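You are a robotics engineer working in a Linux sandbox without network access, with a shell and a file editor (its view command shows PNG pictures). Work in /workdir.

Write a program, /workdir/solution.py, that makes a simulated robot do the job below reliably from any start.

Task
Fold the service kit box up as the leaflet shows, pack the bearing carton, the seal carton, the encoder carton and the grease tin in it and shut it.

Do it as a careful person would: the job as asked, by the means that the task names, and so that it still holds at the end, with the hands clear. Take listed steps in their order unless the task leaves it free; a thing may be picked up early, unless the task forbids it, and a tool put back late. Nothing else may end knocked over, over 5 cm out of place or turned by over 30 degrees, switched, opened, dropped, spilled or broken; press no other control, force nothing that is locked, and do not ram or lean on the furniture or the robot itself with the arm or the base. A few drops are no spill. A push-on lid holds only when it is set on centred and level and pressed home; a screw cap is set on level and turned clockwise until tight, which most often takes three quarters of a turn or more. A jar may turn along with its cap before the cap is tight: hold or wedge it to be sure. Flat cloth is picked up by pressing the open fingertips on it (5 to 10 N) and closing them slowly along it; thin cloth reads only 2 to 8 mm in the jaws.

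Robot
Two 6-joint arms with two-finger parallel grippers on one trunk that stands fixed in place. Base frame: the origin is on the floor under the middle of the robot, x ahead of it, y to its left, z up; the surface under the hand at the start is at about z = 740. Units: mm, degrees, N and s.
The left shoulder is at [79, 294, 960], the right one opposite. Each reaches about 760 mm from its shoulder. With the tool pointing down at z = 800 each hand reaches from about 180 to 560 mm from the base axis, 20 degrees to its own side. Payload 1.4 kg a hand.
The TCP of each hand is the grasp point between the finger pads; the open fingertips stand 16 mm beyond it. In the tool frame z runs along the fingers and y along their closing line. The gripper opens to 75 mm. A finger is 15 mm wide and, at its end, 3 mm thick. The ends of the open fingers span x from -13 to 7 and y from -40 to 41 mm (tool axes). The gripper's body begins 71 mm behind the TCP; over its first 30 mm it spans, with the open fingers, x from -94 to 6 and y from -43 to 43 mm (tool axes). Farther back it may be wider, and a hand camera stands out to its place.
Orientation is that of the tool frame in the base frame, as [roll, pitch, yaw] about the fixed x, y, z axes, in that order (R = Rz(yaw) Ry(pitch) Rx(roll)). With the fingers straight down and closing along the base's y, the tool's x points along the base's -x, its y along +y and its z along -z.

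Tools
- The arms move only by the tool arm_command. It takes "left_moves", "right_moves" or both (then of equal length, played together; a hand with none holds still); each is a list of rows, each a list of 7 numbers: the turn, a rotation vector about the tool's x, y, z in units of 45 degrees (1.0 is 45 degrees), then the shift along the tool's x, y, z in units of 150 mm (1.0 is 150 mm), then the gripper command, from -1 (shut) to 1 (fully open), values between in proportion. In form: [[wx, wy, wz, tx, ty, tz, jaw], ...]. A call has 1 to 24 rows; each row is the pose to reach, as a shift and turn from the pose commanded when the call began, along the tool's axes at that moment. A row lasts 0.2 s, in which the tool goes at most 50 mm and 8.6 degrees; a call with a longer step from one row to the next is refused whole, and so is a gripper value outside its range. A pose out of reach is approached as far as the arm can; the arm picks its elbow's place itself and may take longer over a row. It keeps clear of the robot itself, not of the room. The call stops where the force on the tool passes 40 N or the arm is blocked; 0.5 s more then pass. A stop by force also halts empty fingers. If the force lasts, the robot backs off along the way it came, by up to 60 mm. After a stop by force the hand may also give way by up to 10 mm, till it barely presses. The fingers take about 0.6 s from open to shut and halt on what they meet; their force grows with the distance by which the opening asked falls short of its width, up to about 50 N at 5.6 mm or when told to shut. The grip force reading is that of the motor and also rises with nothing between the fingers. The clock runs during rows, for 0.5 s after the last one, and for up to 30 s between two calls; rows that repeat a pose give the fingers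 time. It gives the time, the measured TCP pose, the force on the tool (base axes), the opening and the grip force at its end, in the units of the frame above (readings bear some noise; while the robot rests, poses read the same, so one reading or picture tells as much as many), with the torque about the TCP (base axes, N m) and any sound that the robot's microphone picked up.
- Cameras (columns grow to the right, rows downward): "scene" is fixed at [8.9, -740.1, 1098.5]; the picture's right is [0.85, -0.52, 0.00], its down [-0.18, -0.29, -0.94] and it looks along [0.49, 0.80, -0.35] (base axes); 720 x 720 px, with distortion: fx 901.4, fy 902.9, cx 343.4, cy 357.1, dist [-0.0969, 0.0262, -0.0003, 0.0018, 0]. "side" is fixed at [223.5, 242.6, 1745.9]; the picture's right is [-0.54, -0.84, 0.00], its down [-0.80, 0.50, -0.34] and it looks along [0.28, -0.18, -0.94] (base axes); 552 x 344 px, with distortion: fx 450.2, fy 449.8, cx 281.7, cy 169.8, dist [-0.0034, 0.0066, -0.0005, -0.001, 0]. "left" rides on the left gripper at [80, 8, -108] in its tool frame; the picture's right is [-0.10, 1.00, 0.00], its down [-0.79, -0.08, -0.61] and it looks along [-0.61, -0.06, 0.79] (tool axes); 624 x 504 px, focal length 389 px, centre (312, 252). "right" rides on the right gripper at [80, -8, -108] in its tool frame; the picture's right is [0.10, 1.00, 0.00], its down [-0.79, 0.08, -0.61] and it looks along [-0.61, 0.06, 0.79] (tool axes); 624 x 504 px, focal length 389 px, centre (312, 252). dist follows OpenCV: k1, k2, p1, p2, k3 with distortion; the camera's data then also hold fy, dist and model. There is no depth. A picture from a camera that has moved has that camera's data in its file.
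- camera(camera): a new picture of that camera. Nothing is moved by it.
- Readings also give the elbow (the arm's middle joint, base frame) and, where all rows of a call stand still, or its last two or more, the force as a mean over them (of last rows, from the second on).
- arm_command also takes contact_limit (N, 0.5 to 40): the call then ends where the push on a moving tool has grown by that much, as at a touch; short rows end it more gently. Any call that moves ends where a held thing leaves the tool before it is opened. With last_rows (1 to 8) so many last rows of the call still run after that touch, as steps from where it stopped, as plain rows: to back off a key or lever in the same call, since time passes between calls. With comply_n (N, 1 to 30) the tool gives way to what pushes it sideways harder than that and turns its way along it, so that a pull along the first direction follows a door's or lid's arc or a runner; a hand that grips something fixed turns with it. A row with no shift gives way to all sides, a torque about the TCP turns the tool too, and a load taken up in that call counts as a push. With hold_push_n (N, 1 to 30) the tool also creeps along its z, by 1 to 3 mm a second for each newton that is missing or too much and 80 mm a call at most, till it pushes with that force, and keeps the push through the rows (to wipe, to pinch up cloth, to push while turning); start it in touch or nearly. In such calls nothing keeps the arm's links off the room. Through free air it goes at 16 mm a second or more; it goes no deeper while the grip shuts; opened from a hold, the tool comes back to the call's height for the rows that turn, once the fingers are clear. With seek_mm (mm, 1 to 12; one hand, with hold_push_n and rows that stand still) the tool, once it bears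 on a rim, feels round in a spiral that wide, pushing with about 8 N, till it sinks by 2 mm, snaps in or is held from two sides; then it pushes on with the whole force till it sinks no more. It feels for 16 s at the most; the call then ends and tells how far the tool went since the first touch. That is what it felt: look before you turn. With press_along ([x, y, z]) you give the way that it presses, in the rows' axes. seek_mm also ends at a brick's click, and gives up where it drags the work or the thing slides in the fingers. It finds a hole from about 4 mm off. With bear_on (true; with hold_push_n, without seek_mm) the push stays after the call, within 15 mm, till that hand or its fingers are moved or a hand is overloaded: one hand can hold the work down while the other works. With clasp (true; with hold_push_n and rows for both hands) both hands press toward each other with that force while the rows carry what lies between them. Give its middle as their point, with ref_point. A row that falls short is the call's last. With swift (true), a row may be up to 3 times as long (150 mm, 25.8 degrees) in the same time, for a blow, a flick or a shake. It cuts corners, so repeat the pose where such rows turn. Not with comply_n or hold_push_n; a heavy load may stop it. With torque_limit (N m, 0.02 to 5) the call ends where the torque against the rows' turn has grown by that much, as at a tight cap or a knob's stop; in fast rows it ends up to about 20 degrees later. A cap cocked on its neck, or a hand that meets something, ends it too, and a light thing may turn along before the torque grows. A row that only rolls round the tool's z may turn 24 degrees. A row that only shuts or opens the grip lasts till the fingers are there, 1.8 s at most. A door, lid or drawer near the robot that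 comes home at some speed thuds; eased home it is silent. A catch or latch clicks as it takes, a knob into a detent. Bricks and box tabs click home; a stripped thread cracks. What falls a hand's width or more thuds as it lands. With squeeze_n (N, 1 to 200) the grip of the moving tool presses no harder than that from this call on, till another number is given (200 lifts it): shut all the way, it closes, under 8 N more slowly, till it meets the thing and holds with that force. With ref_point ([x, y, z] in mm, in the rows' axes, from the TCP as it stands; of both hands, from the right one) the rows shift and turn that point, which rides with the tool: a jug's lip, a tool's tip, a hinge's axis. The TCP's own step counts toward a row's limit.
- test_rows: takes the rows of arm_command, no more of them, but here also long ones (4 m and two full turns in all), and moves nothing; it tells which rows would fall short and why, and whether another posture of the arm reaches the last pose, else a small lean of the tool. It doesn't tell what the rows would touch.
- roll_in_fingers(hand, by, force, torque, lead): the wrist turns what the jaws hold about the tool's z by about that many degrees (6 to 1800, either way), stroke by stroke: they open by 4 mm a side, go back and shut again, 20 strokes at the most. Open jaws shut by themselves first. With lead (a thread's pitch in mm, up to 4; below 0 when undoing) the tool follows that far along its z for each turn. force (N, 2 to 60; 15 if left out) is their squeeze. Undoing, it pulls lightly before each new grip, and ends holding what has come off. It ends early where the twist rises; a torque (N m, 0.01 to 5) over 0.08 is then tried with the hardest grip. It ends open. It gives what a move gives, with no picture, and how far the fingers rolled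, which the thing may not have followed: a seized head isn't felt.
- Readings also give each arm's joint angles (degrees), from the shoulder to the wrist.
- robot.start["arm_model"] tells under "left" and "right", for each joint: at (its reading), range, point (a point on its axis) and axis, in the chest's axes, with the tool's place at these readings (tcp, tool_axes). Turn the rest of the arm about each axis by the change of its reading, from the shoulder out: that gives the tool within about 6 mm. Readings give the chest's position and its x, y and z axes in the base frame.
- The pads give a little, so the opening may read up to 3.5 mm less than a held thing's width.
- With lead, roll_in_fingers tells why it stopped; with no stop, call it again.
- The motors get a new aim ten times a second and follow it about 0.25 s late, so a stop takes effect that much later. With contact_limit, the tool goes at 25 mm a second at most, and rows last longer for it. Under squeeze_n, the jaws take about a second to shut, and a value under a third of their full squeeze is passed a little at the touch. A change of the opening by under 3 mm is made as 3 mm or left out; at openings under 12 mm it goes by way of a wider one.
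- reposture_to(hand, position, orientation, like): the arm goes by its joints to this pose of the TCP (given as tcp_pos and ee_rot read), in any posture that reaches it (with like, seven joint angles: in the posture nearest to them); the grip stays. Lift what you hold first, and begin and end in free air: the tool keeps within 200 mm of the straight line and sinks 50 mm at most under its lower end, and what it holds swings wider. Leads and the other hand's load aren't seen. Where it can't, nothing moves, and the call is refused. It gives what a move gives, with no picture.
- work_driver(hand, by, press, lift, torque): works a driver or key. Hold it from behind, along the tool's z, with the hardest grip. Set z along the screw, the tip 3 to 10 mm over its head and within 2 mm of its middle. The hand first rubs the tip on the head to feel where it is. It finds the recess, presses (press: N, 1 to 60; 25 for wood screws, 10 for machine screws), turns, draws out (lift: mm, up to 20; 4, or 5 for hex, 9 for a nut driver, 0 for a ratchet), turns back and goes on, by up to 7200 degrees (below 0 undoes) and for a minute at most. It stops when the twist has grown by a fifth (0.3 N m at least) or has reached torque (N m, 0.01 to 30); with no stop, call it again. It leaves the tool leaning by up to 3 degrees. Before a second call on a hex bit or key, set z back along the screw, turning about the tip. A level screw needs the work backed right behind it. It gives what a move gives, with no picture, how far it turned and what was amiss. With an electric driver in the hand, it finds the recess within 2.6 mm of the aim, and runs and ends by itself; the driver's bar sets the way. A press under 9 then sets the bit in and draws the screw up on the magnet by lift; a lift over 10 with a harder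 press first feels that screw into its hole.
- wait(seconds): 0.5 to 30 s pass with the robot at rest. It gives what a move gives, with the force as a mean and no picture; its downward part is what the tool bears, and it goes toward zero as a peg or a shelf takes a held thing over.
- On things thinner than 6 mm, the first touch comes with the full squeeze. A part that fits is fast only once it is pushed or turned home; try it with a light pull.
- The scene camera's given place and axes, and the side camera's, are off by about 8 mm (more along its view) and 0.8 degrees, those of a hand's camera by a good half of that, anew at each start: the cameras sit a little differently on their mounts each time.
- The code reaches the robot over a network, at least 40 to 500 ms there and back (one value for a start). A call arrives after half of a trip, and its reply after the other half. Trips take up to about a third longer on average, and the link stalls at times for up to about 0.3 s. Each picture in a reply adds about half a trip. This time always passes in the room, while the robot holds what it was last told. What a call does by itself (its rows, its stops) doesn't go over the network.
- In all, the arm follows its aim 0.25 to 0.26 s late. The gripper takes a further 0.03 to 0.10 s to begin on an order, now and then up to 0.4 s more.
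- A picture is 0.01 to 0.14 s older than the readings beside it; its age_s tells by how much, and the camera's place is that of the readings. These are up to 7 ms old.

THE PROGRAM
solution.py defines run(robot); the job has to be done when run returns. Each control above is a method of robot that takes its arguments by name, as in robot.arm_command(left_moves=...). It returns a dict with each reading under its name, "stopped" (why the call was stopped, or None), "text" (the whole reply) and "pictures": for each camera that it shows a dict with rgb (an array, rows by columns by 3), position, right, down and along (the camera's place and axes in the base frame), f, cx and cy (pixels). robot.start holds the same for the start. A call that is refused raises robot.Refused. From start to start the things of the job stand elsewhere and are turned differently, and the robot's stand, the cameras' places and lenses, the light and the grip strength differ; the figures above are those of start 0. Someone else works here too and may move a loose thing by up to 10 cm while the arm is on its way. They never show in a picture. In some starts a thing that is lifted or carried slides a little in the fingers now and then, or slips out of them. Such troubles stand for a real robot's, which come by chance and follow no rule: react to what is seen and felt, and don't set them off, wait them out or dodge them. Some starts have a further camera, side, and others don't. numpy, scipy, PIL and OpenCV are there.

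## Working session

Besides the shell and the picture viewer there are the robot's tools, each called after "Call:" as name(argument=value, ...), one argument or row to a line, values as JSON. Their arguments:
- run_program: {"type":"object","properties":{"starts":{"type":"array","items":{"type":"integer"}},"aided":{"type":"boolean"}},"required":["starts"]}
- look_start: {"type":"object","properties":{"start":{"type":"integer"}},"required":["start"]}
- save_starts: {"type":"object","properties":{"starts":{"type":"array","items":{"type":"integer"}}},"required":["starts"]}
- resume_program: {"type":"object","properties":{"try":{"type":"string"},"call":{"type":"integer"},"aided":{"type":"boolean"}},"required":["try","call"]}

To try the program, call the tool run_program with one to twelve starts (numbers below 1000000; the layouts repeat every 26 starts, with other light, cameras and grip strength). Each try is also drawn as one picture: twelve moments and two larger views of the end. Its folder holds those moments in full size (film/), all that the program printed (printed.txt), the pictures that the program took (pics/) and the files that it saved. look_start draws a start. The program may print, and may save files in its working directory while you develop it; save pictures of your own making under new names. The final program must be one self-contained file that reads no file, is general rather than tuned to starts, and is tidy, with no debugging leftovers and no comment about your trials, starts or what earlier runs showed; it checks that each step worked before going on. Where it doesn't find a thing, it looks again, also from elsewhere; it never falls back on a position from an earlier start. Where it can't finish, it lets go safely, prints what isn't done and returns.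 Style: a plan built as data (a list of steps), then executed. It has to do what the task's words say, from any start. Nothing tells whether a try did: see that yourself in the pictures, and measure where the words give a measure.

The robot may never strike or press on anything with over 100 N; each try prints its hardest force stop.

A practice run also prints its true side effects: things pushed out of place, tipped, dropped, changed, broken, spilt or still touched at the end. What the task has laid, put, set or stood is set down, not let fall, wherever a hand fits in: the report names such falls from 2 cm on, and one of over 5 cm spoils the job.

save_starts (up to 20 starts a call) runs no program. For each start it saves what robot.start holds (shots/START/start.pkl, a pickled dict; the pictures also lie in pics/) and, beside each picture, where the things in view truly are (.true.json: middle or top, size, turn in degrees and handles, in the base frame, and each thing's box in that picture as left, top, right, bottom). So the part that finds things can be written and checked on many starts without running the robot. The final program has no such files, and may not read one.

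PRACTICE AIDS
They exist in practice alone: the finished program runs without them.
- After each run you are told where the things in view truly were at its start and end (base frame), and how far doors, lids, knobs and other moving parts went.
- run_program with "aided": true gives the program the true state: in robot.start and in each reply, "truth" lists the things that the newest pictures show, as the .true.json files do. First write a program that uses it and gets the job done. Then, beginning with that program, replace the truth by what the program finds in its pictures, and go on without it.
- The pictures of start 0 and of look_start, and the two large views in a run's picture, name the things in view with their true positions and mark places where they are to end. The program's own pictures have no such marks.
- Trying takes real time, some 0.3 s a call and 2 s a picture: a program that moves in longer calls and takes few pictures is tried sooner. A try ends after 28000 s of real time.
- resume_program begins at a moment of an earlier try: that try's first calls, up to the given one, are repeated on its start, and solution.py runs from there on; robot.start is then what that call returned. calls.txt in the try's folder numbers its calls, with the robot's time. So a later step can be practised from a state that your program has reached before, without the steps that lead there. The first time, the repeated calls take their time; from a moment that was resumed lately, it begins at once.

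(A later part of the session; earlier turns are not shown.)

```bash
cd /workdir/dev; cat p3_box.py p6_plan.py dbg.py x3.py
```

```text
# ---------------------------------------------------------- the box's shape
# Box frame: origin in the middle of the floor, u across, v toward the lid.

TABLE, CARD = 740.0, 3.0
HALF_U, HALF_V, WALL = 91.5, 81.6, 53.0
EAR_V, ROLL_V, LID_V, FLAP_V, WING_U = 78.2, 141.5, 134.6, 287.4, 87.0


@dataclass
class Panel:
    parent: str
    pivot: np.ndarray
    axis: np.ndarray
    outline: np.ndarray


def make_panels():
    def panel(parent, pivot, axis, outline):
        points = np.array([(*p, 0) for p in outline], float)
        if np.cross(points, np.roll(points, -1, 0))[:, 2].sum() < 0:
            points = points[::-1]
        return Panel(parent, vec(*pivot, 0), np.asarray(axis, float), points)

    def both_halves(half):
        return half + [(-u, v) for u, v in reversed(half)]

    panels = {
        "floor": panel("", (0, 0), EX, both_halves([(HALF_U, -HALF_V), (HALF_U, HALF_V)])),
        "front": panel("floor", (0, -HALF_V), -EX, both_halves([(HALF_U, -HALF_V), (HALF_U, -LID_V)])),
        "top": panel("front", (0, -LID_V), -EX, both_halves([(89, -LID_V), (89, -ROLL_V)])),
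        "inner": panel("top", (0, -ROLL_V), -EX, both_halves(
            [(89, -ROLL_V), (86.5, -192.2), (68, -192.2), (66, -195), (36, -195), (34, -192.2)])),
        "back": panel("floor", (0, HALF_V), EX, both_halves([(HALF_U, HALF_V), (HALF_U, LID_V)])),
        "lid": panel("back", (0, LID_V), EX, both_halves([(WING_U, LID_V), (WING_U, FLAP_V)])),
        "flap": panel("lid", (0, FLAP_V), EX, both_halves([(82, FLAP_V), (70, 331.8)])),
    }
    ear = [(94, EAR_V), (142.6, EAR_V), (142.6, 118.7), (132.6, 139), (94, 139)]
    wing = [(WING_U, 140.5), (102.5, 148), (119, 167.2), (130.8, 192), (130.8, 264.5), (WING_U, 282)]
    for s, mark in ((1, "+"), (-1, "-")):
        side = [(HALF_U, -EAR_V), (HALF_U + WALL, -EAR_V), (HALF_U + WALL, EAR_V), (HALF_U, EAR_V)]
        panels["side" + mark] = panel("floor", (s * HALF_U, 0), -s * EY, [(s * u, v) for u, v in side])
        panels["wing" + mark] = panel("lid", (s * WING_U, 0), -s * EY, [(s * u, v) for u, v in wing])
        for t, end in ((-1, "front"), (1, "back")):
            panels[f"{end} ear{mark}"] = panel("side" + mark, (0, t * EAR_V), t * EX, [(s * u, t * v) for u, v in ear])
    return panels


PANELS = make_panels()


@dataclass
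class Box:
    """Where the box lies and how far each crease is folded."""
    centre: np.ndarray
    yaw: float
    angles: dict = field(default_factory=lambda: dict.fromkeys(PANELS, 0.0))

    @property
    def axes(self):
        return rot(EZ, self.yaw)

    def at(self, u, v, height=0.0):
        """A place given from the floor's upper face."""
        return vec(*self.centre, TABLE + CARD) + self.axes @ vec(u, v, height)

    def folded(self, angles):
        return replace(self, angles={**self.angles, **angles})

    def frames(self):
        out = {"": (self.axes, vec(*self.centre, TABLE + CARD / 2))}
        for name, p in PANELS.items():
            (r, t), own = out[p.parent], rot(p.axis, self.angles[name])
            out[name] = r @ own, t + r @ (p.pivot - own @ p.pivot)
        return out

    def on(self, name, u, v, height=0.0):
        """Where a point of the flat blank has gone with its panel."""
        r, t = self.frames()[name]
        return r @ vec(u, v, height) + t

    def slabs(self):
        """Both faces of each panel, as corner lists."""
        frames = self.frames()
        return {n: np.array([(p.outline + k * CARD / 2 * EZ) @ frames[n][0].T + frames[n][1] for k in (1, -1)])
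                for n, p in PANELS.items()}


# ---------------------------------------------------------------- planning

@dataclass
class Block:
    """Something in the room that the arms keep clear of."""
    centre: np.ndarray
    axes: np.ndarray
    half: np.ndarray

    def gaps(self, points):
        beyond = np.maximum(np.abs((points - self.centre) @ self.axes) - self.half, 0)
        return np.sqrt((beyond * beyond).sum(-1))


def panel_blocks(box, without=()):
    blocks = []
    for name, (r, t) in list(box.frames().items())[1:]:
        low, high = PANELS[name].outline.min(0), PANELS[name].outline.max(0)
        if name not in without:
            blocks.append(Block(r @ (low + high) / 2 + t, r, (high - low + CARD * EZ) / 2))
    return blocks


@dataclass
class Way:
    """One way for a hand to do its part: the poses it passes, and how unwelcome the way is."""
    hand: str
    goals: list
    cost: float = 0.0
    detail: object = None
    balls: np.ndarray = None


def unease(gap, scale=8.0):
    """Small where there is room to spare, and prohibitive where there is none."""
    return np.exp(-np.maximum(gap, 0) / scale) * 3 + (gap < 0) * (10 - gap)


PROHIBITIVE, MOST_GIVE = 10.0, 115.0
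REST = {"left": vec(5, 8, 88, 80, 0, 0), "right": vec(-5, 8, 88, 80, 0, 0)}


def other(hand):
    return HANDS[1 - HANDS.index(hand)]


def self_unease(told):
    return unease(trunk_gap(told) - 6) + unease(ball_gaps(told, told, HAND, UPPER) - 10)


def room_unease(points, blocks, part=BEYOND_TIPS):
    points, radii = points[..., part, :], RADII[part]
    gaps = points[..., 2] - TABLE
    for block in blocks:
        gaps = np.minimum(gaps, block.gaps(points))
    return unease((gaps - radii).min(-1) - 2, 5.0)


def rank(body, ways, blocks, most=400):
    """The ways that are in reach and clear of everything, the best first."""
    ranked = []
    for hand in HANDS:
        own = [w for w in ways if w.hand == hand]
        if not own:
            continue
        goals = Goal.stack([Goal.stack(w.goals) for w in own])
        told, true = body.arms[hand].joints_for(goals), inverse(hand, goals.tcp, goals.axes)
        slack = body.arms[hand].joints_for(goals.slack())
        room = np.minimum(joint_room(told), joint_room(slack)).min(1)
        give = np.linalg.norm(forward(hand, told)[0] - forward(hand, slack)[0], axis=-1).max(1)
        cost = np.array([w.cost for w in own]) + unease(room - 1, 5.0) + unease(MOST_GIVE - give, 10.0)
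        keep = np.array([k for k in np.argsort(cost)[:3 * most] if room[k] > 1], int)
        if len(keep):
            points = [balls(hand, q[keep], goals.jaw[keep]) for q in (told, true)]
            cost = cost[keep] + self_unease(points[0]).max(1) + room_unease(points[1], blocks).max(1)
            ranked += [replace(own[k], cost=c, balls=np.concatenate([p, q]))
                       for k, c, p, q in zip(keep, cost, *points) if c < PROHIBITIVE]
    return sorted(ranked, key=lambda w: w.cost)[:most]


def best_pair(workers, helpers, extra=lambda worker, helper: 0.0):
    """The two ways, one for each hand, that go together best."""
    best, lowest = None, np.inf
    for worker in workers:
        costs = np.array([worker.cost + w.cost + extra(worker, w) if w.hand != worker.hand else np.inf for w in helpers])
        able = np.nonzero(costs < min(lowest, PROHIBITIVE))[0]
        if len(able):
            theirs = np.array([helpers[k].balls for k in able])
            gaps = np.min([ball_gaps(own, theirs, OUTERMOST, OUTERMOST) for own in worker.balls], (0, 2))
            costs = costs[able] + unease(gaps - 10, 12.0)
            if costs.min() < min(lowest, PROHIBITIVE):
                best, lowest = (worker, helpers[able[costs.argmin()]]), costs.min()
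    if best is None:
        raise Trouble("the two hands do not both get there")
    return best


def route(body, hand, end, jaw, blocks):
    """Joint angles to pass on a clear way to `end`, or None."""
    arm, idle = body.arms[hand], body.arms[other(hand)]
    start, chance = inverse(hand, *arm.commanded), np.random.default_rng(0)
    still = balls(idle.name, np.array([idle.q, inverse(idle.name, *idle.commanded)]), vec(idle.jaw, idle.jaw))

    def trouble(q):
        told, true = balls(hand, q, max(jaw, arm.jaw)), balls(hand, q + arm.error[:6], max(jaw, arm.jaw)) + arm.error[6:9]
        crowding = unease(ball_gaps(told[..., None, :, :], still).min(-1) - 8)
        return self_unease(told) + crowding + room_unease(true, blocks, np.s_[:])

    allowed = max(2.0, *trouble(np.array([start, end])) + 0.5)
    raised = lambda q, by: q + by * vec(0, -1, 0.1, 0.9, 0, 0)
    tries = [[(start, end)], [(raised(start, a), raised(end, b)) for a, b in product((6, 12, 20, 30), repeat=2)]]
    for spread in (12, 25, 40):
        tries.append([tuple(raised(q, 18) + chance.normal(0, spread, 6) * (0.7, 0.5, 0.6, 0.8, 0.7, 1) for q in (start, end))
                      for _ in range(40)])
    for vias in tries:
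        corners = np.clip([(start, *via, end) for via in vias], JOINT_LOW + 1, JOINT_HIGH - 1)
        legs = np.linspace(corners[:, :-1], corners[:, 1:], 14, axis=2)
        worst = trouble(legs).max((1, 2))
        length = np.abs(np.diff(corners, axis=1)).max(2).sum(1)
        k = np.argmin(np.where(worst <= allowed, worst + length / 60, np.inf))
        if worst[k] <= allowed:
            return [q for q, before in zip(corners[k, 1:], corners[k]) if np.abs(q - before).max() > 0.1] or [end]
    return None


# ---- development aids
import pickle, os, glob
class Spy:
    """Wraps the robot: counts calls, keeps the truth, logs."""
    def __init__(s, robot):
        s.r=robot; s.start=robot.start; s.Refused=robot.Refused; s.n=0; s.T={}; s.log=[]; s.take(robot.start); s.f=open('trace.txt','w')
    def take(s, r):
        new={t['name'].replace('service kit box','').strip():t for t in r.get('truth') or []}
        s.T.update(new)
        if '' in s.T:
            b=s.T['']; R=rot(EZ,b['yaw']); loc=lambda p:(np.array(p)-b['centre'])@R
            for child,parent,k,sg,h in (('lid','back wall',1,1,81.6),('wall top','front wall',1,-1,81.6)):
                if child in new and parent not in new:
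                    p=loc(new[child]['pivot']); s.T[parent]={'now':math.degrees(math.atan2(p[2],sg*p[k]-h))}
    def __getattr__(s, name):
        def call(**kw):
            r=getattr(s.r,name)(**kw); s.n+=1; s.take(r)
            s.log.append((s.n,name,{k:v for k,v in r.items() if k!='pictures'},{c:{k:v for k,v in p.items() if k!='rgb'} for c,p in (r.get('pictures') or {}).items()}))
            for x in r['text'].split('\n'):
                if 'reach' in x or 'heard' in x or 'leant' in x or x.startswith('stopped'): s.say('   !',x[:150])
            return r
        return call
    def say(s,*a):
        print(s.n,*a,file=s.f); s.f.flush()
    def ang(s,*names): return '/'.join('%.0f'%s.T[x]['now'] if x in s.T else '?' for x in names)
    def box(s):
        t=s.T['']; return vec(t['centre'][0],t['centre'][1],743),t['yaw']
    def angles(s):
        t=s.T['']; return ' '.join(f"{''.join(w[0] for w in k.split())}={v['now']:.0f}" for k,v in s.T.items() if 'now' in v and abs(v['now'])>1.5)+f" box {t['centre']} {t['yaw']} {t['tilt']}"
    def dump(s): pickle.dump(s.log,open('log.pkl','wb'))
def checkpoint(spy,b,extra=None):
    pickle.dump(({h:a.__dict__ for h,a in b.arms.items()} and {h:{k:(v.__dict__ if isinstance(v,Goal) else v) for k,v in a.__dict__.items()} for h,a in b.arms.items()},spy.T,extra),open(f'ck_{spy.n}.pkl','wb')); spy.say('CHECKPOINT',spy.n)
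def restore(spy,b,run,n):
    A,T,extra=pickle.load(open(glob.glob(f'/workdir/runs/{run}_*')[0]+f'/ck_{n}.pkl','rb')); spy.T=T; spy.n=n
    for h,d in A.items():
        b.arms[h].__dict__.update(d); b.arms[h].goal=Goal(**d['goal'])
    return extra


TRUE={'side-':'left side','side+':'right side','front ear-':'left front ear','front ear+':'right front ear','back ear-':'left back ear','back ear+':'right back ear','front':'front wall','top':'wall top','inner':'inner wall','back':'back wall','lid':'lid','wing-':'left lid wing','wing+':'right lid wing','flap':'lid flap'}
import time
def defl(a): return '%.0fmm %.0f°'%(np.linalg.norm(a.commanded[0]-a.read_tcp),np.linalg.norm(turn_of(a.commanded[1].T@a.read_axes)))
class Aided(Job):
    def __init__(s,spy):
        if not {'left','right'}<=set(spy.start.get('pictures') or {}): spy.start=pickle.load(open('/workdir/shots/17/start.pkl','rb'))
        super().__init__(spy); s.spy=spy; s.t0=time.time()
        x,cov=pickle.load(open('/workdir/tmp/belief_17.pkl','rb'))
        for h,a in s.arms.items(): a.error=x[BLOCK[h]][:12].copy(); a.settle()
        s.sync()
    def sync(s):
        T=s.spy.T
        if '' not in T: return
        t=T['']; s.belief.x[54:57]=[t['centre'][0]-.3,t['centre'][1]+.2,t['yaw']]
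        for n in TRUE: s.belief.x[FOLD[n]]=T.get(TRUE[n],{'now':0})['now']
        for n,t in T.items():
            if 'carton' in n or 'tin' in n: s.things[n]=Block(vec(*t['centre']),rot(EZ,t['yaw']),vec(*t['size'])/2)
    def look(s,*cams):
        for c in cams:
            p=s.body.picture(c); pickle.dump((c,p,dict(s.spy.T),{h:(a.q,a.width) for h,a in s.arms.items()}),open(f'snap_{s.spy.n}.pkl','wb'))
        s.sync(); s.spy.say('look',s.spy.angles(),'t=%.0f/%.0f'%(s.body.reply['time'],time.time()-s.t0))
    def note(s,tag,*a):
        if len(a)==2 and isinstance(a[1],Crease):
            h,c=a; m=s.arms[h]; o=s.arms[other(h)]; R=m.pose()[1]; f=lambda off:'(%.0f,%.0f)'%((m.at(off)-c.point)@c.out,(m.at(off)-c.point)@c.up)
            s.spy.say('  ',tag,'out',f(c.outer_tip(m.width)),'in',f(c.inner_tip(m.width)),'ph%.0f'%math.degrees(math.atan2(R[:,2]@c.out,-R[:,2]@c.up)),'w%.0f S%.0f'%(m.width,m.grip),m.load.round().astype(int).tolist(),defl(m),'|',o.load.round().astype(int).tolist(),s.spy.angles().split(' box')[0],s.spy.T['']['centre'],s.spy.T['']['yaw'])
        else: s.spy.say(tag,*a)
    def ck(s): checkpoint(s.spy,s.body)
    def back(s,run,n): restore(s.spy,s.body,run,n); s.sync()
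```

```bash
cd /workdir/dev; cat p7_job.py
```

```text
# ----------------------------------------------------------------- the job

class Job:
    """The robot, what it believes about the room, and the moves that all steps share."""

    def __init__(self, robot):
        self.body = Body(robot)
        self.arms = self.body.arms
        self.belief = Belief(self.body)
        self.things, self.held = {}, {}

    @property
    def box(self):
        return self.belief.box

    def blocks(self, without=(), box=None):
        things = [block for name, block in self.things.items() if name not in without]
        return panel_blocks(box or self.box, without) + things

    def go(self, hand, end, jaw):
        held = self.held.get(hand)
        blocks = [replace(b, half=b.half + 22 * bool(held)) for b in self.blocks([held])]
        stops = route(self.body, hand, end, 50 if held else jaw, blocks)
        if stops is None:
            return False
        if not self.body.play({hand: [(q, jaw) for q in stops]}, carrying=bool(held)):
            raise Trouble(f"the {hand} arm was stopped on its way")
        self.arms[hand].settle()
        return True

    def rest(self, hand):
        if np.abs(inverse(hand, *self.arms[hand].commanded) - REST[hand]).max() > 1 and not self.go(hand, REST[hand], OPEN):
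            raise Trouble(f"the {hand} arm has no clear way back")

    def travel(self, hand, goal):
        """Through free air to a goal."""
        end = self.arms[hand].joints_for(goal)
        if not self.go(hand, end, goal.jaw):
            self.rest(hand)
            if not self.go(hand, end, goal.jaw):
                raise Trouble(f"the {hand} arm has no clear way there")
        self.arms[hand].goal = goal

    def make_room(self, way):
        """Take the other arm back if it stands near where this one is to work."""
        idle = self.arms[other(way.hand)]
        if ball_gaps(way.balls, balls(idle.name, idle.q, idle.jaw)).min() < 70:
            self.rest(idle.name)

    def move(self, hand, *goals, **options):
        self.follow({hand: goals}, **options)

    def follow(self, paths, **options):
        if not self.body.follow(paths, **options):
            raise Trouble(self.body.reply["stopped"] or "a pose was out of reach")

    def aim(self, hand, goal, within=1.2):
        """Go to a goal and take out what the joints' friction leaves. Returns that correction."""
        arm, told = self.arms[hand], goal
        self.move(hand, goal, step=20)
        for _ in range(2):
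            miss = goal.point - arm.at(goal.offset)
            if np.linalg.norm(miss) < within:
                break
            told = told.shifted(0.8 * miss, axes=turned_by(0.6 * turn_of(goal.axes @ arm.pose()[1].T)) @ told.axes)
            self.move(hand, told)
        return told.point - goal.point

    def plan(self, ways, without=(), box=None):
        ways = rank(self.body, ways, self.blocks(without, box))
        if not ways:
            raise Trouble("it is out of reach")
        return ways


# ------------------------------------------------------------ holding down

def tip_point(lean, across=0.0):
    """The corner of the fingertips that touches first."""
    return vec(np.interp(lean, (-5, 5), (-5, 6)), across, TIP)


def pin_ways(box, spots, weight, push=np.zeros(3)):
    """Ways to press the open fingertips on one of the spots of a panel that lies flat."""
    ways = []
    for facing, lean in product(range(0, 360, 24), (-20, 0, 18, 32, 43)):
        axes = tool_axes(facing, lean)
        for (u, v), hand in product(spots, HANDS):
            down = Goal(box.at(u, v), axes, OPEN, tip_point(lean), -weight * EZ)
            ways.append(Way(hand, [down, bracing(down, push), down.slack().shifted(75 * EZ)], 0.3 * abs(lean - 10) / 30, (u, v)))
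    return ways


def pin(job, way):
    down = way.goals[0]
    job.travel(way.hand, way.goals[-1])
    job.move(way.hand, down.slack().shifted(8 * EZ), down.slack(), down, step=20)
    landed = job.arms[way.hand].at(down.offset)
    if abs(landed[2] - down.point[2]) > 9:
        raise Trouble("the holding hand did not land on the card")
    return replace(down, point=vec(*landed[:2], down.point[2]))


def unpin(job, hand, down):
    job.move(hand, down.slack(), down.slack().shifted(75 * EZ), step=40)


def bracing(down, force):
    """The holding hand's goal while the other one pushes on the box with `force`."""
    return replace(down, force=down.force - 0.7 * force * (1, 1, 0))


# ----------------------------------------------------------------- creases

def crease_moment(name, angle):
    """N mm that it takes to fold a crease this far."""
    length = np.ptp(PANELS[name].outline @ PANELS[name].axis)
    stiffness = 0.025 if name == "top" else 0.04 if PANELS[name].axis[0] else 0.092
    return length * min(stiffness * min(angle, 0.38 * angle + 10.5), 2.0)


def family(name):
    """A panel and all that hang on it."""
    return [n for k, n in enumerate(PANELS) if CARRIED_BY[k, list(PANELS).index(name)]]


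class Crease:
    """A place on a crease, and the hand's stance over it: jaws across the crease."""

    def __init__(self, box, name, along, camera=1, lean=0.0):
        panel = PANELS[name]
        r, t = box.frames()[panel.parent]
        self.name, self.stance, self.camera, self.lean = name, (along, camera, lean), camera, lean
        self.point = r @ (panel.pivot + along * np.abs(panel.axis)) + t
        self.axis, self.up = r @ panel.axis, r[:, 2]
        self.out = np.cross(self.up, self.axis)
        self.upright = np.column_stack([camera * self.axis, -camera * self.out, -self.up]) @ rot(EY, -lean)

    def ray(self, angle):
        return self.out * cosd(angle) + self.up * sind(angle)

    def axes(self, roll):
        """The hand's body rolls toward the inside of the fold."""
        return rot(self.axis, roll) @ self.upright

    def inner_tip(self, width):
        return tip_point(self.lean, self.camera * width / 2)

    def outer_tip(self, width):
        return tip_point(self.lean, -self.camera * width / 2)


def stances(box, name, places, leans=(-25, -10, 0, 15, 30, 42)):
    for along, camera, lean in product(places, (1, -1), leans):
        yield Crease(box, name, along, camera, lean), 0.4 * abs(lean - 10) / 30


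def lift_path(crease, length, begin, end):
    """The outer finger's pad pushes on the panel's edge and takes it up."""
    def goal(angle, pushing):
        force = crease_moment(crease.name, angle) / length * crease.ray(angle + 90) * (angle > begin)
        if begin < 8:
            point, roll = crease.point + length * crease.ray(angle) - 1.5 * crease.ray(angle + 90), angle * 0.4 - 6
            force = force - 15 * crease.ray(angle) + 2 * crease.up
        else:
            below = min(length * sind(begin) - 3, 14)
            point, roll = crease.point + length * crease.ray(angle) - below * crease.up, angle * 0.1 - 5
            force = force - (12 * crease.ray(angle) if angle > begin else 4 * crease.out)
        return Goal(point, crease.axes(roll), OPEN, crease.outer_tip(OPEN), force * pushing)

    beside = goal(begin, 0).shifted(7 * crease.out)
    return [beside] + [goal(angle, 1) for angle in np.linspace(begin, end, 7)]


def lift_edge(job, name, length, places, spots):
    """Start a fold: one hand holds the blank down, the other takes the panel's edge up."""
    box, ways = job.box, []
    for (crease, cost), hand in product(stances(box, name, places), HANDS):
        path = lift_path(crease, length, 0, 45)
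        ways.append(Way(hand, [path[0].shifted(50 * EZ), path[0], path[1], path[-1], lift_path(crease, length, 15, 80)[-1]], cost, crease))
    crease = ways[0].detail
    off_line = lambda worker, helper: ((helper.goals[0].point - worker.detail.point) @ crease.axis / 45) ** 2
    worker, helper = best_pair(job.plan(ways, family(name))[:30], job.plan(pin_ways(box, spots, 21, -16 * crease.out)), off_line)
    hand, arm = worker.hand, job.arms[worker.hand]
    job.note("lift", name, hand, worker.detail.stance, "%.1f %.1f" % (worker.cost, helper.cost), helper.detail)
    job.make_room(helper)
    down = pin(job, helper)
    job.travel(hand, worker.goals[0])
    for _ in range(4):
        job.look(hand)
        begin = job.box.angles[name]
        if begin > 30:
            break
        crease = Crease(job.box, name, *worker.detail.stance)
        beside, *path = lift_path(crease, length, begin, 45 if begin < 8 else 80)
        shift = job.aim(hand, beside.shifted(6 * EZ)) * (1, 1, 0)
        weight = -4 * EZ * (begin < 8)
        touch = path[0].shifted(shift, force=weight - 3 * crease.out)
        job.move(hand, beside.shifted(shift, force=weight), touch, step=8)
        job.note("touch", hand, crease)
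        path = [replace(path[0], force=path[0].force * (1, 1, 0) + weight)] + path
        job.follow({hand: [g.shifted(shift) for g in path], helper.hand: [bracing(down, g.force) for g in path]}, step=25)
        job.note("up", hand, crease)
        job.follow({hand: [path[-1].slack(), replace(worker.goals[0], point=beside.point + 45 * EZ + 10 * crease.out)], helper.hand: [down]}, step=45)
    unpin(job, helper.hand, down)


def overfold(rest):
    """How far a crease has to go for it to spring back to `rest`."""
    return rest / 0.65 + 17


def fold_path(crease, length, inside, begin, end):
    """The inner finger stands on the parent panel. The jaws close on the panel, first on its edge and then
    on its outer face, so that their opening sets its angle."""
    foot, path = crease.point - inside * crease.out + CARD / 2 * crease.up, []
    for angle in np.linspace(begin, end, 9):
        roll = np.interp(angle, (begin, max(begin + 35, 110), 150, 172), (0, 38, 38, 30))
        line, face = crease.ray(roll), crease.ray(angle - 90)
        width = ((crease.point - foot) @ face + CARD / 2) / (line @ face) + 1.5 * sind(roll)
        if angle - roll < 90:
            width = (crease.point + length * crease.ray(angle) + CARD / 2 * face - foot) @ line
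        width = min(width, OPEN)
        path.append(Goal(foot, crease.axes(roll), width - 1.5, crease.inner_tip(width), -20 * crease.up - 3 * crease.out))
    return path


def fold_over(job, name, length, places, rest):
    """Fold a panel that has been started far enough for it to stay at `rest`."""
    box, ways = job.box, []
    reach_in = lambda begin: min(OPEN - 8 - length * cosd(begin), 48)
    above = lambda crease, foot, height: Goal(foot + height * crease.up, crease.axes(0), OPEN, crease.inner_tip(OPEN))
    for (crease, cost), hand in product(stances(box, name, places), HANDS):
        first, last = (fold_path(crease, length, reach_in(begin), begin, 150) for begin in (35, 75))
        ways.append(Way(hand, [above(crease, first[0].point, 70), first[0], first[-1], last[0], last[-1]], cost, crease.stance))
    way = job.plan(ways, family(name))[0]
    hand, arm = way.hand, job.arms[way.hand]
    job.note("fold", name, hand, way.detail, "%.1f" % way.cost)
    job.make_room(way)
    job.travel(hand, way.goals[0])
    more = 0
    for _ in range(4):
        job.look(hand)
        begin = job.box.angles[name]
        if begin > rest - 3:
            return
        crease, inside = Crease(job.box, name, *way.detail), reach_in(begin)
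        end = overfold(rest) + more if inside > 42 else 135
        foot = fold_path(crease, length, inside, begin, end)[0].point
        stand = above(crease, foot + job.aim(hand, above(crease, foot, length * sind(begin) + 8)) * (1, 1, 0), 0)
        job.move(hand, stand, replace(stand, force=-10 * crease.up), step=15, hold=1)
        landed = arm.at(stand.offset)
        path = fold_path(crease, length, (crease.point - landed) @ crease.out, begin, end)
        path = [g.shifted(crease.axis * ((landed - g.point) @ crease.axis)) for g in path]
        job.note("stand", hand, crease)
        job.move(hand, path[0], *path, hold=3, squeeze_n=30)
        job.look(hand); job.note("to %.0f w%.1f" % (end, path[-1].jaw), hand, crease)
        back = [replace(g, force=g.force * share) for g, share in zip(path[-2::-2], (0.9, 0.7, 0.5, 0.3))]
        foot = path[0].point
        job.move(hand, *back[:-1], replace(above(crease, foot, 0), force=-4 * crease.up), above(crease, foot + 6 * crease.out, 10),
                 above(crease, foot + 6 * crease.out, 75))
        more += 4 * (inside > 42)


def pinch_path(crease, length, inside, begin, weight=27.0):
    """The inner finger stands on the parent panel. The outer one is squeezed to the panel's
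    edge and takes it up as the hand rolls."""
    foot, path = crease.point - inside * crease.out + CARD / 2 * crease.up, []
    below = min(length * sind(begin), 12)
    for angle in np.arange(begin, 90, 6):
        span = crease.point + length * crease.ray(angle) - CARD / 2 * crease.ray(angle + 90) - foot
        width = math.sqrt(span @ span - below ** 2)
        roll = math.degrees(math.atan2(span @ crease.up, span @ crease.out) - math.atan2(below, width))
        lift = crease_moment(crease.name, angle - 0.7 * begin) / length * crease.ray(angle + 90)
        if roll < (32 if begin < 8 else 45):
            path.append(Goal(foot, crease.axes(roll), 0, crease.inner_tip(width), -weight * crease.up, np.cross(span, lift) / 1000))
    return [replace(path[0], moment=np.cross(12 * crease.out, path[0].force) / 1000)] + path[1:]


def pinch_up(job, name, length, places, squeeze=18):
    box, ways = job.box, []
    above = lambda crease, foot, height: Goal(foot + height * crease.up, crease.axes(-2.3), OPEN, crease.inner_tip(OPEN))
    for (crease, cost), hand in product(stances(box, name, places), HANDS):
        path = [replace(g, jaw=length + 20) for g in pinch_path(crease, length, OPEN - length - 7, 10)]
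        ways.append(Way(hand, [above(crease, path[0].point, 70), path[0], path[1], path[-1]], cost, crease))
    way = job.plan(ways, family(name))[0]
    hand, arm = way.hand, job.arms[way.hand]
    job.note("pinch", name, hand, way.detail.stance, "%.1f" % way.cost)
    job.make_room(way)
    job.travel(hand, way.goals[0])
    for _ in range(5):
        job.look(hand)
        begin = job.box.angles[name]
        if begin > 30:
            break
        crease = Crease(job.box, name, *way.detail.stance)
        foot = pinch_path(crease, length, OPEN - length * cosd(begin) - 7, begin)[0].point
        stand = above(crease, foot + job.aim(hand, above(crease, foot, 8 + length * sind(begin))) * (1, 1, 0), 0)
        both = replace(stand, force=-13 * crease.up, moment=np.cross(30 * crease.out, -13 * crease.up) / 1000)
        job.move(hand, stand, both, step=12)
        job.move(hand, replace(both, jaw=0, offset=crease.inner_tip(OPEN - 6)), hold=2, squeeze_n=5)
        job.note("touch", hand, crease)
        path = pinch_path(crease, length, arm.width - length * cosd(begin), begin)
        shift = (arm.at(crease.inner_tip(arm.width)) - path[0].point) * (1, 1, 0)
        path = [g.shifted(shift) for g in path]
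        job.move(hand, path[0])
        job.move(hand, *path, turn=8, step=45, squeeze_n=squeeze)
        job.note("roll", hand, crease)
        foot = arm.at(crease.inner_tip(arm.width))
        job.move(hand, Goal(foot, crease.axes(15), OPEN, crease.inner_tip(OPEN), -5 * crease.up), above(crease, foot, 8), above(crease, foot, 70))


# --------------------------------------------------------- sliding the box

def wall_grip(box, name, stance, jaw):
    """Fingers on both faces of a standing wall."""
    crease, angle = Crease(box, name, *stance), min(box.angles[name], 90)
    return Goal(crease.point + 24 * crease.ray(angle), crease.axes(angle - 90), jaw, vec(0, 0, TIP))


def slide(job, centre, yaw):
    """Take the box by a side wall and slide it over the table."""
    box, goal, ways = job.box, replace(job.box, centre=np.asarray(centre, float), yaw=yaw), []
    for name, hand in product([n for n in ("side+", "side-") if box.angles[n] > 60], HANDS):
        for crease, cost in stances(box, name, (-35, 0, 35)):
            here, there = (wall_grip(b, name, crease.stance, 36) for b in (box, goal))
            ways.append(Way(hand, [here.shifted(60 * EZ), here], cost, (name, crease.stance)))
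            ways.append(Way(hand, [there.shifted(60 * EZ), there], cost, (name, crease.stance)))
    ends = {(w.hand, w.detail): w.cost for w in job.plan(ways[1::2], box=goal, without=("side+", "side-"))}
    way = min(job.plan(ways[::2], ("side+", "side-")), key=lambda w: w.cost + ends.get((w.hand, w.detail), 100))
    hand, arm = way.hand, job.arms[way.hand]
    job.note("slide", hand, way.detail, "%.1f" % way.cost)
    job.make_room(way)
    job.travel(hand, way.goals[0])
    job.look(hand)
    here, there = (wall_grip(b, *way.detail, 36) for b in (job.box, goal))
    shift = job.aim(hand, here.shifted(40 * EZ))
    job.move(hand, here.shifted(shift), step=20)
    job.move(hand, here.shifted(shift, jaw=0), hold=3, squeeze_n=35)
    there = there.shifted(arm.at() - here.point, jaw=0)
    job.move(hand, there, step=15, turn=3)
    there = there.shifted(job.aim(hand, there, 2.5), jaw=36)
    job.move(hand, there, there, there.shifted(60 * EZ))
    job.look(hand)
```

```bash
cd /workdir/dev; cat p7b_twist.py p7c_hem.py p7d_lid.py p7e_pack.py; cat ../tmp/body.txt; cat tr.sh
```

```text
# ------------------------------------------------ panels on upright creases

def twist_goal(box, name, grip, angle, jaw):
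    """The fingers come down along the crease and lie on both faces of the panel."""
    along, radius, camera, lean = grip
    crease = Crease(box, name, along)
    down, ray = -np.sign(crease.axis[2]) * crease.axis, crease.ray(angle)
    axes = np.column_stack([camera * ray, camera * np.cross(down, ray), down]) @ rot(EY, -lean)
    return Goal(crease.point + radius * ray, axes, jaw, vec(0, 0, TIP))


def turn_in(job, name, along, radius, spots, end=158.0):
    """Pinch a panel and twist it in, while the other hand holds the box down."""
    box, parent, ways = job.box, PANELS[name].parent, []
    rest = 0.65 * (end - 17)
    for ahead, tilt, camera, lean in product((0, 25), (0, 8, 16), (1, -1), (-30, -15, 0, 15, 30)):
        begin = box.angles[name] + ahead
        grip, held = (along, radius, camera, lean), box.folded({parent: box.angles[parent] + tilt})
        goals = [twist_goal(held, name, grip, angle, jaw)
                 for angle, jaw in ((begin, 45 + ahead), (max(begin, 45), 3), (rest, 26), (115, 3), (end, 3))]
        goals += [goals[0].shifted(65 * EZ), goals[2].shifted(65 * EZ)]
        ways += [Way(hand, goals, ahead / 60 + tilt / 30 + abs(lean) / 60, (grip, tilt, begin)) for hand in HANDS]
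    afar = lambda worker, helper: np.linalg.norm(helper.goals[0].point - worker.goals[2].point) / 300
    worker, helper = best_pair(job.plan(ways, [name])[:20], job.plan(pin_ways(box, spots, 14)), afar)
    hand, (grip, tilt, begin) = worker.hand, worker.detail
    job.note("twist", name, hand, worker.detail, "%.1f %.1f" % (worker.cost, helper.cost), helper.detail)
    job.make_room(helper)
    down = pin(job, helper)
    job.travel(hand, worker.goals[-2])
    job.look(hand)
    box = job.box
    held = box.folded({parent: box.angles[parent] + tilt})
    at = lambda angle, jaw: twist_goal(held, name, grip, angle, jaw)
    astride = replace(at(begin, worker.goals[0].jaw), point=twist_goal(box, name, grip, begin, 0).point)
    shift = job.aim(hand, astride.shifted(34 * EZ))
    job.move(hand, astride.shifted(shift), step=15)
    job.move(hand, astride.shifted(shift, jaw=0), hold=3, squeeze_n=30)
    job.note("pinched", job.arms[hand].width, job.spy.angles())
    job.move(hand, *[at(angle, 0) for angle in np.linspace(begin, end, 19)], turn=8.4, hold=12)
    job.look(hand); job.note("twisted", job.arms[hand].width, job.arms[hand].load.round(), job.spy.angles())
    job.move(hand, *[at(angle, 0) for angle in np.linspace(end, rest + 18, 7)], turn=8.4)
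    job.note('back', job.spy.angles())
    free = replace(at(rest, 26), point=twist_goal(box, name, grip, rest, 26).point)
    job.move(hand, at(rest + 18, 26), at(rest + 18, 26), free)
    job.look(hand)
    job.move(hand, free.shifted(65 * EZ))
    job.look(hand)
    unpin(job, helper.hand, down)


def turn_ear(job, name):
    across, end = (1 if name.endswith("+") else -1), (1 if name.startswith("back") else -1)
    turn_in(job, name, across * 119, 40, [(u, -end * v) for u in (-45, 0, 45) for v in ((0, 30, -160, -200, -240) if job.box.angles['front'] > 5 else (30, 110, 160))])


# ----------------------------------------------------- the rolled front wall
# Its state is the front wall's angle and the curl: the sum of the two creases of its top.
# The first of these is the softer one and bends first.

def curled(box, wall, curl):
    top = min(0.83 * curl, 88)
    return box.folded({"front": wall, "top": top, "inner": curl - top})


def hem_start(box, crease):
    """The outer finger's pad takes the inner wall's edge off the table."""
    def goal(curl):
        point = curled(box, curl / 12, curl).on("inner", crease.stance[0], -192.2, -1.5)
        force = 1.4 * crease_moment("top", 0.83 * curl) / 58 * crease.ray(curl + 90) - 7 * crease.ray(curl) + 2 * EZ * (curl > 0)
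        return Goal(point, crease.axes(curl * 0.3 - 6), OPEN, crease.outer_tip(OPEN), force)

    return [goal(0).slack().shifted(7 * crease.out)] + [goal(curl) for curl in np.linspace(0, 66, 7)]


def hem_curl(box, crease):
    """The inner finger curls the top, which brings the front wall off the table."""
    wall0, curl0 = box.angles["front"], box.angles["top"] + box.angles["inner"]
    shapes = [(6, 40, 3), (12, 58, 4), (20, 75, 4), (32, 86, 5), (50, 90, 6)]
    path = []
    for wall, curl, push in [(wall0, curl0, 0)] + [s for s in shapes if s[0] + s[1] > wall0 + curl0 + 10 or s is shapes[-1]]:
        shape = curled(box, wall, curl)
        if wall + curl < 90:
            point = shape.on("inner", crease.stance[0], -192.2, -1.5)
            point[2] = max(point[2] - 15, TABLE + 6)
        else:
            point = shape.on("inner", crease.stance[0], -ROLL_V - 33, -1.5)
        roll = -np.interp(wall + curl, (25, 110), (1, 12))
        path.append(Goal(point, crease.axes(roll), OPEN, crease.inner_tip(OPEN + 3), -push * crease.out))
    return [path[0].shifted(12 * crease.out)] + path


def hem_raise(crease):
    """The outer finger slides under the front wall and stands it up."""
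    def goal(point, force, wall=0):
        return Goal(point, crease.axes(-60 - wall / 10), OPEN, crease.outer_tip(OPEN), force)

    path = [goal(crease.point + far * crease.out + high * EZ, np.zeros(3)) for far, high in ((85, 8), (60, 6), (42, 8))]
    for wall in (28, 42, 56, 68, 78, 85, 89):
        normal = crease.ray(wall + 90)
        path.append(goal(crease.point + 36 * crease.ray(wall) - 1.5 * normal, 0.12 * (wall - 28) * normal, wall))
    return path


def hem_close(box, crease):
    """The outer finger backs the front wall while the jaws close on the inner wall."""
    path = []
    for curl in (50, 65, 80, 92, 104, 116, 128, 140, 160, 180):
        outer = crease.point + np.interp(curl, (50, 120, 180), (36, 30, 22)) * EZ + 2 * crease.out
        span = curled(box, 90, curl).on("inner", crease.stance[0], -ROLL_V - 33, -1.5) - outer
        width, roll = np.linalg.norm(span), -math.degrees(math.atan2(span[2], -span @ crease.out)) * (curl < 150)
        force = -np.interp(curl, (50, 90), (7, 4)) * crease.out - np.interp(curl, (50, 100), (1, 6)) * EZ
        path.append(Goal(outer, crease.axes(roll), width - 2, crease.outer_tip(width), force))
    return path


def roll_front(job):
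    box, ways = job.box, []
    for (crease, cost), hand in product(stances(box, "front", (-15, 0, 15), (-20, -8, 8, 20, 32)), HANDS):
        start, curl, up, close = hem_start(box, crease), hem_curl(box, crease), hem_raise(crease), hem_close(box, crease)
        ways.append(Way(hand, [start[0].shifted(60 * EZ), start[0], start[-1], curl[-1], up[0], up[-1], close[4], close[-1],
                               close[-1].slack(jaw=40).shifted(80 * EZ)], cost, crease))
    spots = list(product((-20, 0, 20), (15, 30, 45)))
    far_back = lambda worker, helper: (helper.detail[1] / 45) ** 2 + ((helper.detail[0] - worker.detail.stance[0]) / 40) ** 2
    worker, helper = best_pair(job.plan(ways, family("front"))[:30], job.plan(pin_ways(box, spots, 23, -17 * crease.out)), far_back)
    hand, arm = worker.hand, job.arms[worker.hand]
    job.note("hem", hand, worker.detail.stance, "%.1f %.1f" % (worker.cost, helper.cost), helper.detail)
    job.make_room(helper)
    down = pin(job, helper)

    def braced(path, shift, **options):
        job.follow({hand: [g.shifted(shift) for g in path], helper.hand: [bracing(down, g.force) for g in path]}, **options)
        job.note("", hand, crease)
        return path[-1].point - arm.at(path[-1].offset)

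    job.travel(hand, worker.goals[0])
    for _ in range(5):
        job.look(hand)
        box = job.box
        crease = Crease(box, "front", *worker.detail.stance)
        if box.angles["front"] > 14:
            break
        if box.on("inner", 0, -192.2)[2] < TABLE + 15:
            beside, *path = hem_start(box, crease)
            shift = job.aim(hand, beside.shifted(6 * EZ)) * (1, 1, 0)
            job.move(hand, beside.shifted(shift, force=-4 * EZ), path[0].shifted(shift, force=-4 * EZ - 3 * crease.out), step=8)
            braced([replace(path[0], force=path[0].force - 4 * EZ)] + path, shift, step=25)
            away = [path[-1].slack().shifted(15 * crease.out), worker.goals[0].shifted(10 * crease.out)]
        else:
            beside, *path = hem_curl(box, crease)
            job.move(hand, beside.shifted(50 * EZ))
            braced(path, job.aim(hand, beside), step=20, hold=3)
            away = [path[-1].slack().shifted(85 * crease.out + 10 * EZ)]
        job.follow({hand: away, helper.hand: [down]}, step=45)
    path = hem_raise(crease)
    job.move(hand, path[0].shifted(25 * EZ + 30 * crease.out))
    shift = job.aim(hand, path[0])
    for goal in path[2:]:
        shift = shift + 0.6 * braced([goal], shift, step=20)
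    job.look("scene"); job.ck()
    for goal in hem_close(box, crease):
        shift = shift + 0.6 * braced([goal], shift, step=15, hold=1, squeeze_n=45)
        shift *= min(1, 30 / np.linalg.norm(shift))
    braced([replace(goal, jaw=0)], shift, hold=6, squeeze_n=200)
    job.look("scene")
    free = goal.slack(jaw=40, offset=crease.outer_tip(10))
    job.follow({hand: [replace(goal, jaw=40, offset=free.offset), free, free.shifted(80 * EZ)], helper.hand: [down]}, step=25)
    job.look(hand)
    unpin(job, helper.hand, down)


# ------------------------------------------------------------------ the lid

HELD_PANELS = ("front", "top", "inner", "side+", "side-", "front ear+", "front ear-")


def hold_ways(box):
    """Ways to hold the box by a wall, at its front."""
    ways = []
    for name, places in (("front", (-40, 0, 40)), ("side+", (-48,)), ("side-", (-48,))):
        for (crease, cost), hand in product(stances(box, name, places), HANDS):
            grip = wall_grip(box, name, crease.stance, 40)
            ways.append(Way(hand, [grip.shifted(60 * EZ), grip], cost, (name, crease.stance)))
    return ways


def hold(job, way):
    job.make_room(way)
    job.travel(way.hand, way.goals[0])
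    job.look(way.hand)
    grip = wall_grip(job.box, *way.detail, 40)
    grip = grip.shifted(job.aim(way.hand, grip.shifted(40 * EZ)))
    job.move(way.hand, grip, step=20)
    job.move(way.hand, replace(grip, jaw=0), hold=3, squeeze_n=35)
    job.move(way.hand, replace(grip, jaw=0, force=-12 * EZ))
    return grip


def let_go(job, hand, grip):
    job.move(hand, replace(grip, jaw=0), grip, grip, grip.shifted(60 * EZ))


def flap_path(box, stance, end):
    shapes = [box.folded({"back": back, "lid": min(back / 2, 10), "flap": box.angles["flap"] - min(back / 4, 5)})
              for back in np.linspace(box.angles["back"], end, 8)]
    return [wall_grip(shape, "flap", stance, 0) for shape in shapes]


def lift_lid(job, helper):
    """Take the lid off the table by its flap."""
    box, ways = job.box, []
    for (crease, cost), hand, end in product(stances(box, "flap", (-25, 0, 25)), HANDS, (55, 48, 42)):
        goals = flap_path(box, crease.stance, end)
        start, free = replace(goals[0], jaw=36), replace(goals[2], jaw=36)
        goals = [start.shifted(-55 * start.axes[:, 2]), start, goals[-1], free.shifted(-55 * free.axes[:, 2])]
        ways.append(Way(hand, goals, cost + (55 - end) / 6, (crease.stance, end)))
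    worker, _ = best_pair(job.plan(ways, family("back"))[:60], [helper])
    hand, (stance, end) = worker.hand, worker.detail
    job.note("lift lid", hand, worker.detail, "%.1f" % worker.cost)
    job.travel(hand, worker.goals[0])
    job.look(hand)
    goals = flap_path(job.box, stance, end)
    start = replace(goals[0], jaw=36)
    shift = job.aim(hand, start.shifted(-35 * start.axes[:, 2]))
    job.move(hand, start.shifted(shift), step=20)
    job.move(hand, goals[0].shifted(shift), hold=3, squeeze_n=20)
    job.move(hand, *goals)
    job.aim(hand, goals[-1], 3)
    job.look(hand)
    free = replace(goals[2], jaw=36)
    job.move(hand, *goals[:1:-1], free, free, free.shifted(-55 * free.axes[:, 2]))
    job.look("side")


# The lid's way: the back wall's angle and the lid's, how far along the lid and off it the fingertips are,
# the hand's roll and its push.
LID_WAY = np.array([(8, 0, 125, 17, -70, 0), (20, 2, 124, 11, -70, 0.5), (32, 6, 123, 4, -70, 1), (50, 9, 122, 3.5, -66, 1.5),
                    (92, 13, 124, 3.5, -48, 2), (91, 45, 125, 3, -36, 2.5), (89, 70, 124, 2.5, -28, 2.5), (88, 79, 124, 2, -24, 4),
                    (90, 90, 127, 2, -20, 5)])


def lid_goal(box, stance, slope):
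    """The closed fingertips on the lid's outer face, when the lid has turned this far in all."""
    back, lid, along, off, roll, push = (np.interp(slope, LID_WAY[:, :2].sum(1), column) for column in LID_WAY.T)
    crease, shape = Crease(box, "back", *stance), box.folded({"back": back, "lid": lid})
    return Goal(shape.on("lid", stance[0], LID_V + along, -off), crease.axes(roll), 0, vec(0, 0, TIP), push * crease.ray(slope + 90))


def lid_slope(box):
    return box.angles["back"] + box.angles["lid"]


def push_ways(box, end):
    ways = []
    for (crease, cost), hand in product(stances(box, "back", (-30, 0, 30), (-40, -25, -10, 10, 25, 40)), HANDS):
        goals = [lid_goal(box, crease.stance, slope) for slope in np.linspace(lid_slope(box), end, 5)]
        behind = goals[0].slack().shifted(50 * crease.out)
        ways.append(Way(hand, [behind] + goals, abs(crease.lean) / 60 + abs(crease.stance[0]) / 60, crease.stance))
    return ways


def push_lid(job, way, begin, end):
    hand, box, shift = way.hand, job.box, getattr(job, 'shift', np.zeros(3))
    for slope in [s for s in (30, 50, 70, 88, 104, 120, 135, 148, 159, 167, 173, 180) if begin + 8 < s <= end]:
        goal = lid_goal(box, way.detail, slope)
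        job.move(hand, goal.shifted(shift), step=20)
        miss = goal.point - job.arms[hand].at()
        shift = shift + 0.6 * miss
        job.shift = shift = shift * min(1, 25 / np.linalg.norm(shift))
        job.look("side" if slope < 150 else other(hand)); job.note("  slope %.0f" % slope, miss.round(), shift.round(), job.arms[hand].load.round())


def raise_back(job):
    box = job.box
    pushers = job.plan(push_ways(box.folded({"back": 15}), 104), family("back"))
    _, helper = best_pair(pushers, job.plan(hold_ways(box), HELD_PANELS, box.folded({"back": 90, "lid": 18})))
    job.note("hold", helper.hand, helper.detail, "%.1f" % helper.cost)
    grip = hold(job, helper)
    lift_lid(job, helper)
    way, _ = best_pair(job.plan(push_ways(job.box, 104), family("back")), [helper])
    job.note("push", way.hand, way.detail, "%.1f" % way.cost)
    job.travel(way.hand, way.goals[0])
    job.move(way.hand, way.goals[1].shifted(job.aim(way.hand, way.goals[0], 2) - 3 * EZ))
    push_lid(job, way, lid_slope(job.box), 104)
    job.move(way.hand, *[lid_goal(job.box, way.detail, slope).slack() for slope in (85, 70, 55, 40)])
    job.move(way.hand, job.arms[way.hand].goal.shifted(50 * job.box.axes[:, 1]))
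    let_go(job, helper.hand, grip)


def backstop(box, facing, lean, roll):
    """Fingertips against the upper half of the front wall."""
    corner = vec(np.interp(lean, (-30, 30), (6, -5)), 0, TIP)
    return Goal(box.at(0, -HALF_V - CARD / 2, 36), tool_axes(box.yaw + facing, lean, roll), 0 if roll else OPEN, corner)


def shut(job):
    box, stops = job.box, []
    for stance, hand in product(((-90, 42, 0), (-90, 55, 0), (90, -50, 0), (0, 0, -50), (180, 0, 50)), HANDS):
        goal = backstop(box, *stance)
        stops.append(Way(hand, [goal.shifted(-35 * box.axes[:, 1]), goal], abs(stance[2]) / 25, stance))
    way, helper = best_pair(job.plan(push_ways(box, 180), family("back")), job.plan(stops, box=box.folded({"back": 90, "lid": 60})))
    job.note("shut", way.hand, way.detail, "%.1f %.1f" % (way.cost, helper.cost), helper.detail)
    job.travel(helper.hand, helper.goals[0])
    job.look(helper.hand)
    stop = backstop(job.box, *helper.detail)
    job.move(helper.hand, stop.shifted(job.aim(helper.hand, stop.shifted(-10 * box.axes[:, 1])) + box.axes[:, 1]), step=8)
    job.travel(way.hand, way.goals[0])
    job.look(helper.hand)
    job.move(way.hand, way.goals[1].shifted(-6 * EZ))
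    push_lid(job, way, lid_slope(job.box), 159)
    job.ck()
    tuck(job, way, helper)


def tuck(job, way, helper):
    box = job.box
    stop = backstop(box, *helper.detail)
    over = stop.shifted(31 * EZ - 4 * box.axes[:, 1])
    job.move(helper.hand, job.arms[helper.hand].goal.shifted(-5 * box.axes[:, 1]))
    over = over.shifted(job.aim(helper.hand, over))
    job.move(helper.hand, over.shifted(21 * box.axes[:, 1], force=2 * box.axes[:, 1]), step=8)
    job.look(helper.hand); job.note((job.arms[helper.hand].at(stop.offset) - box.at(0, 0)) @ box.axes)
    push_lid(job, way, 155, 167)
    job.move(helper.hand, over.shifted(-25 * box.axes[:, 1]))
    job.look(helper.hand)
    push_lid(job, way, 160, 180)
    job.ck()
    job.move(way.hand, job.arms[way.hand].goal.slack().shifted(15 * EZ), step=10)
    job.look("scene")
    job.move(way.hand, job.arms[way.hand].goal.shifted(50 * EZ + 50 * box.axes[:, 1]))
    job.look("scene")


# ------------------------------------------------------------------ packing

CELLS = ((-39, 33), (39, 33), (-39, -25), (39, -25))


def grasp(block, turn, lean, jaw):
    """The jaws across a thing, their lowest corner just over what it stands on."""
    foot = block.centre - (block.half[2] - 4) * EZ
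    return Goal(foot, tool_axes(heading(block.axes[:, 0]) + turn, lean), jaw, tip_point(lean))


def pack(job, name, cell):
    box, thing, round_ = job.box, job.things[name], "tin" in name
    picks, places = [], []
    for turn, lean, hand in product(range(0, 360, 30 if round_ else 90), (-20, 0, 15, 30, 42), HANDS):
        width = 2 * thing.half[int(round_ or turn % 180 == 0)]
        if width < 55:
            down = grasp(thing, turn, lean, OPEN)
            picks.append(Way(hand, [down.shifted(85 * EZ), down], abs(lean - 5) / 60, (turn, lean, width)))
    for facing, lean, hand in product(range(0, 360, 90), (-20, 0, 15, 30, 42), HANDS):
        down = Goal(box.at(*cell, 4), tool_axes(box.yaw + facing, lean), 60, tip_point(lean))
        places.append(Way(hand, [down.shifted(85 * EZ), down], 0.5 * ("encoder" in name and facing % 180 > 0), (facing, lean)))
    pairs = [(a, b) for a in job.plan(picks, [name]) for b in job.plan(places, [name]) if a.hand == b.hand and a.detail[1] == b.detail[1]]
    pick, place = min(pairs, key=lambda pair: pair[0].cost + pair[1].cost)
    hand, arm, (turn, lean, width) = pick.hand, job.arms[pick.hand], pick.detail
    job.note("pack", name, hand, pick.detail, place.detail, "%.1f %.1f" % (pick.cost, place.cost))
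    job.make_room(place)
    job.travel(hand, pick.goals[0])
    job.look(hand)
    down = grasp(job.things[name], turn, lean, OPEN)
    down = down.shifted(job.aim(hand, down.shifted(24 * EZ)))
    job.move(hand, down, step=15)
    job.move(hand, replace(down, jaw=0), hold=3, squeeze_n=25)
    job.note("  gripped", arm.width, width, arm.at(down.offset).round(), arm.load.round(1))
    job.held[hand] = name
    job.move(hand, down.shifted(85 * EZ, jaw=0), carrying=True)
    job.travel(hand, replace(place.goals[0], jaw=0))
    job.look(hand)
    down = replace(place.goals[1], point=job.box.at(*cell, 4), jaw=0)
    down = down.shifted(job.aim(hand, down.shifted(60 * EZ)))
    job.move(hand, down.shifted(10 * EZ), replace(down, force=-5 * EZ), step=15, carrying=True)
    job.note("  set", arm.width, (arm.at(down.offset) - job.box.at(*cell, 4)).round(), arm.load.round(1))
    job.held[hand] = None
    job.move(hand, replace(down, jaw=width + 12), hold=2)
    job.move(hand, down.shifted(85 * EZ, jaw=width + 12))
    job.look(hand)
    job.note("  at", ((job.things[name].centre - job.box.at(0, 0)) @ job.box.axes).round())
job.back('059',584)
shut(job)
job.rest('left'); job.rest('right'); job.look('scene','side')
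job.ck()
cd /workdir; date +%T; cat $(ls -d runs/* | tail -1)/trace.txt | sed -E "s/ (${1:-xx})=[-0-9]+//g; s/\.0//g" | cut -c1-200
```

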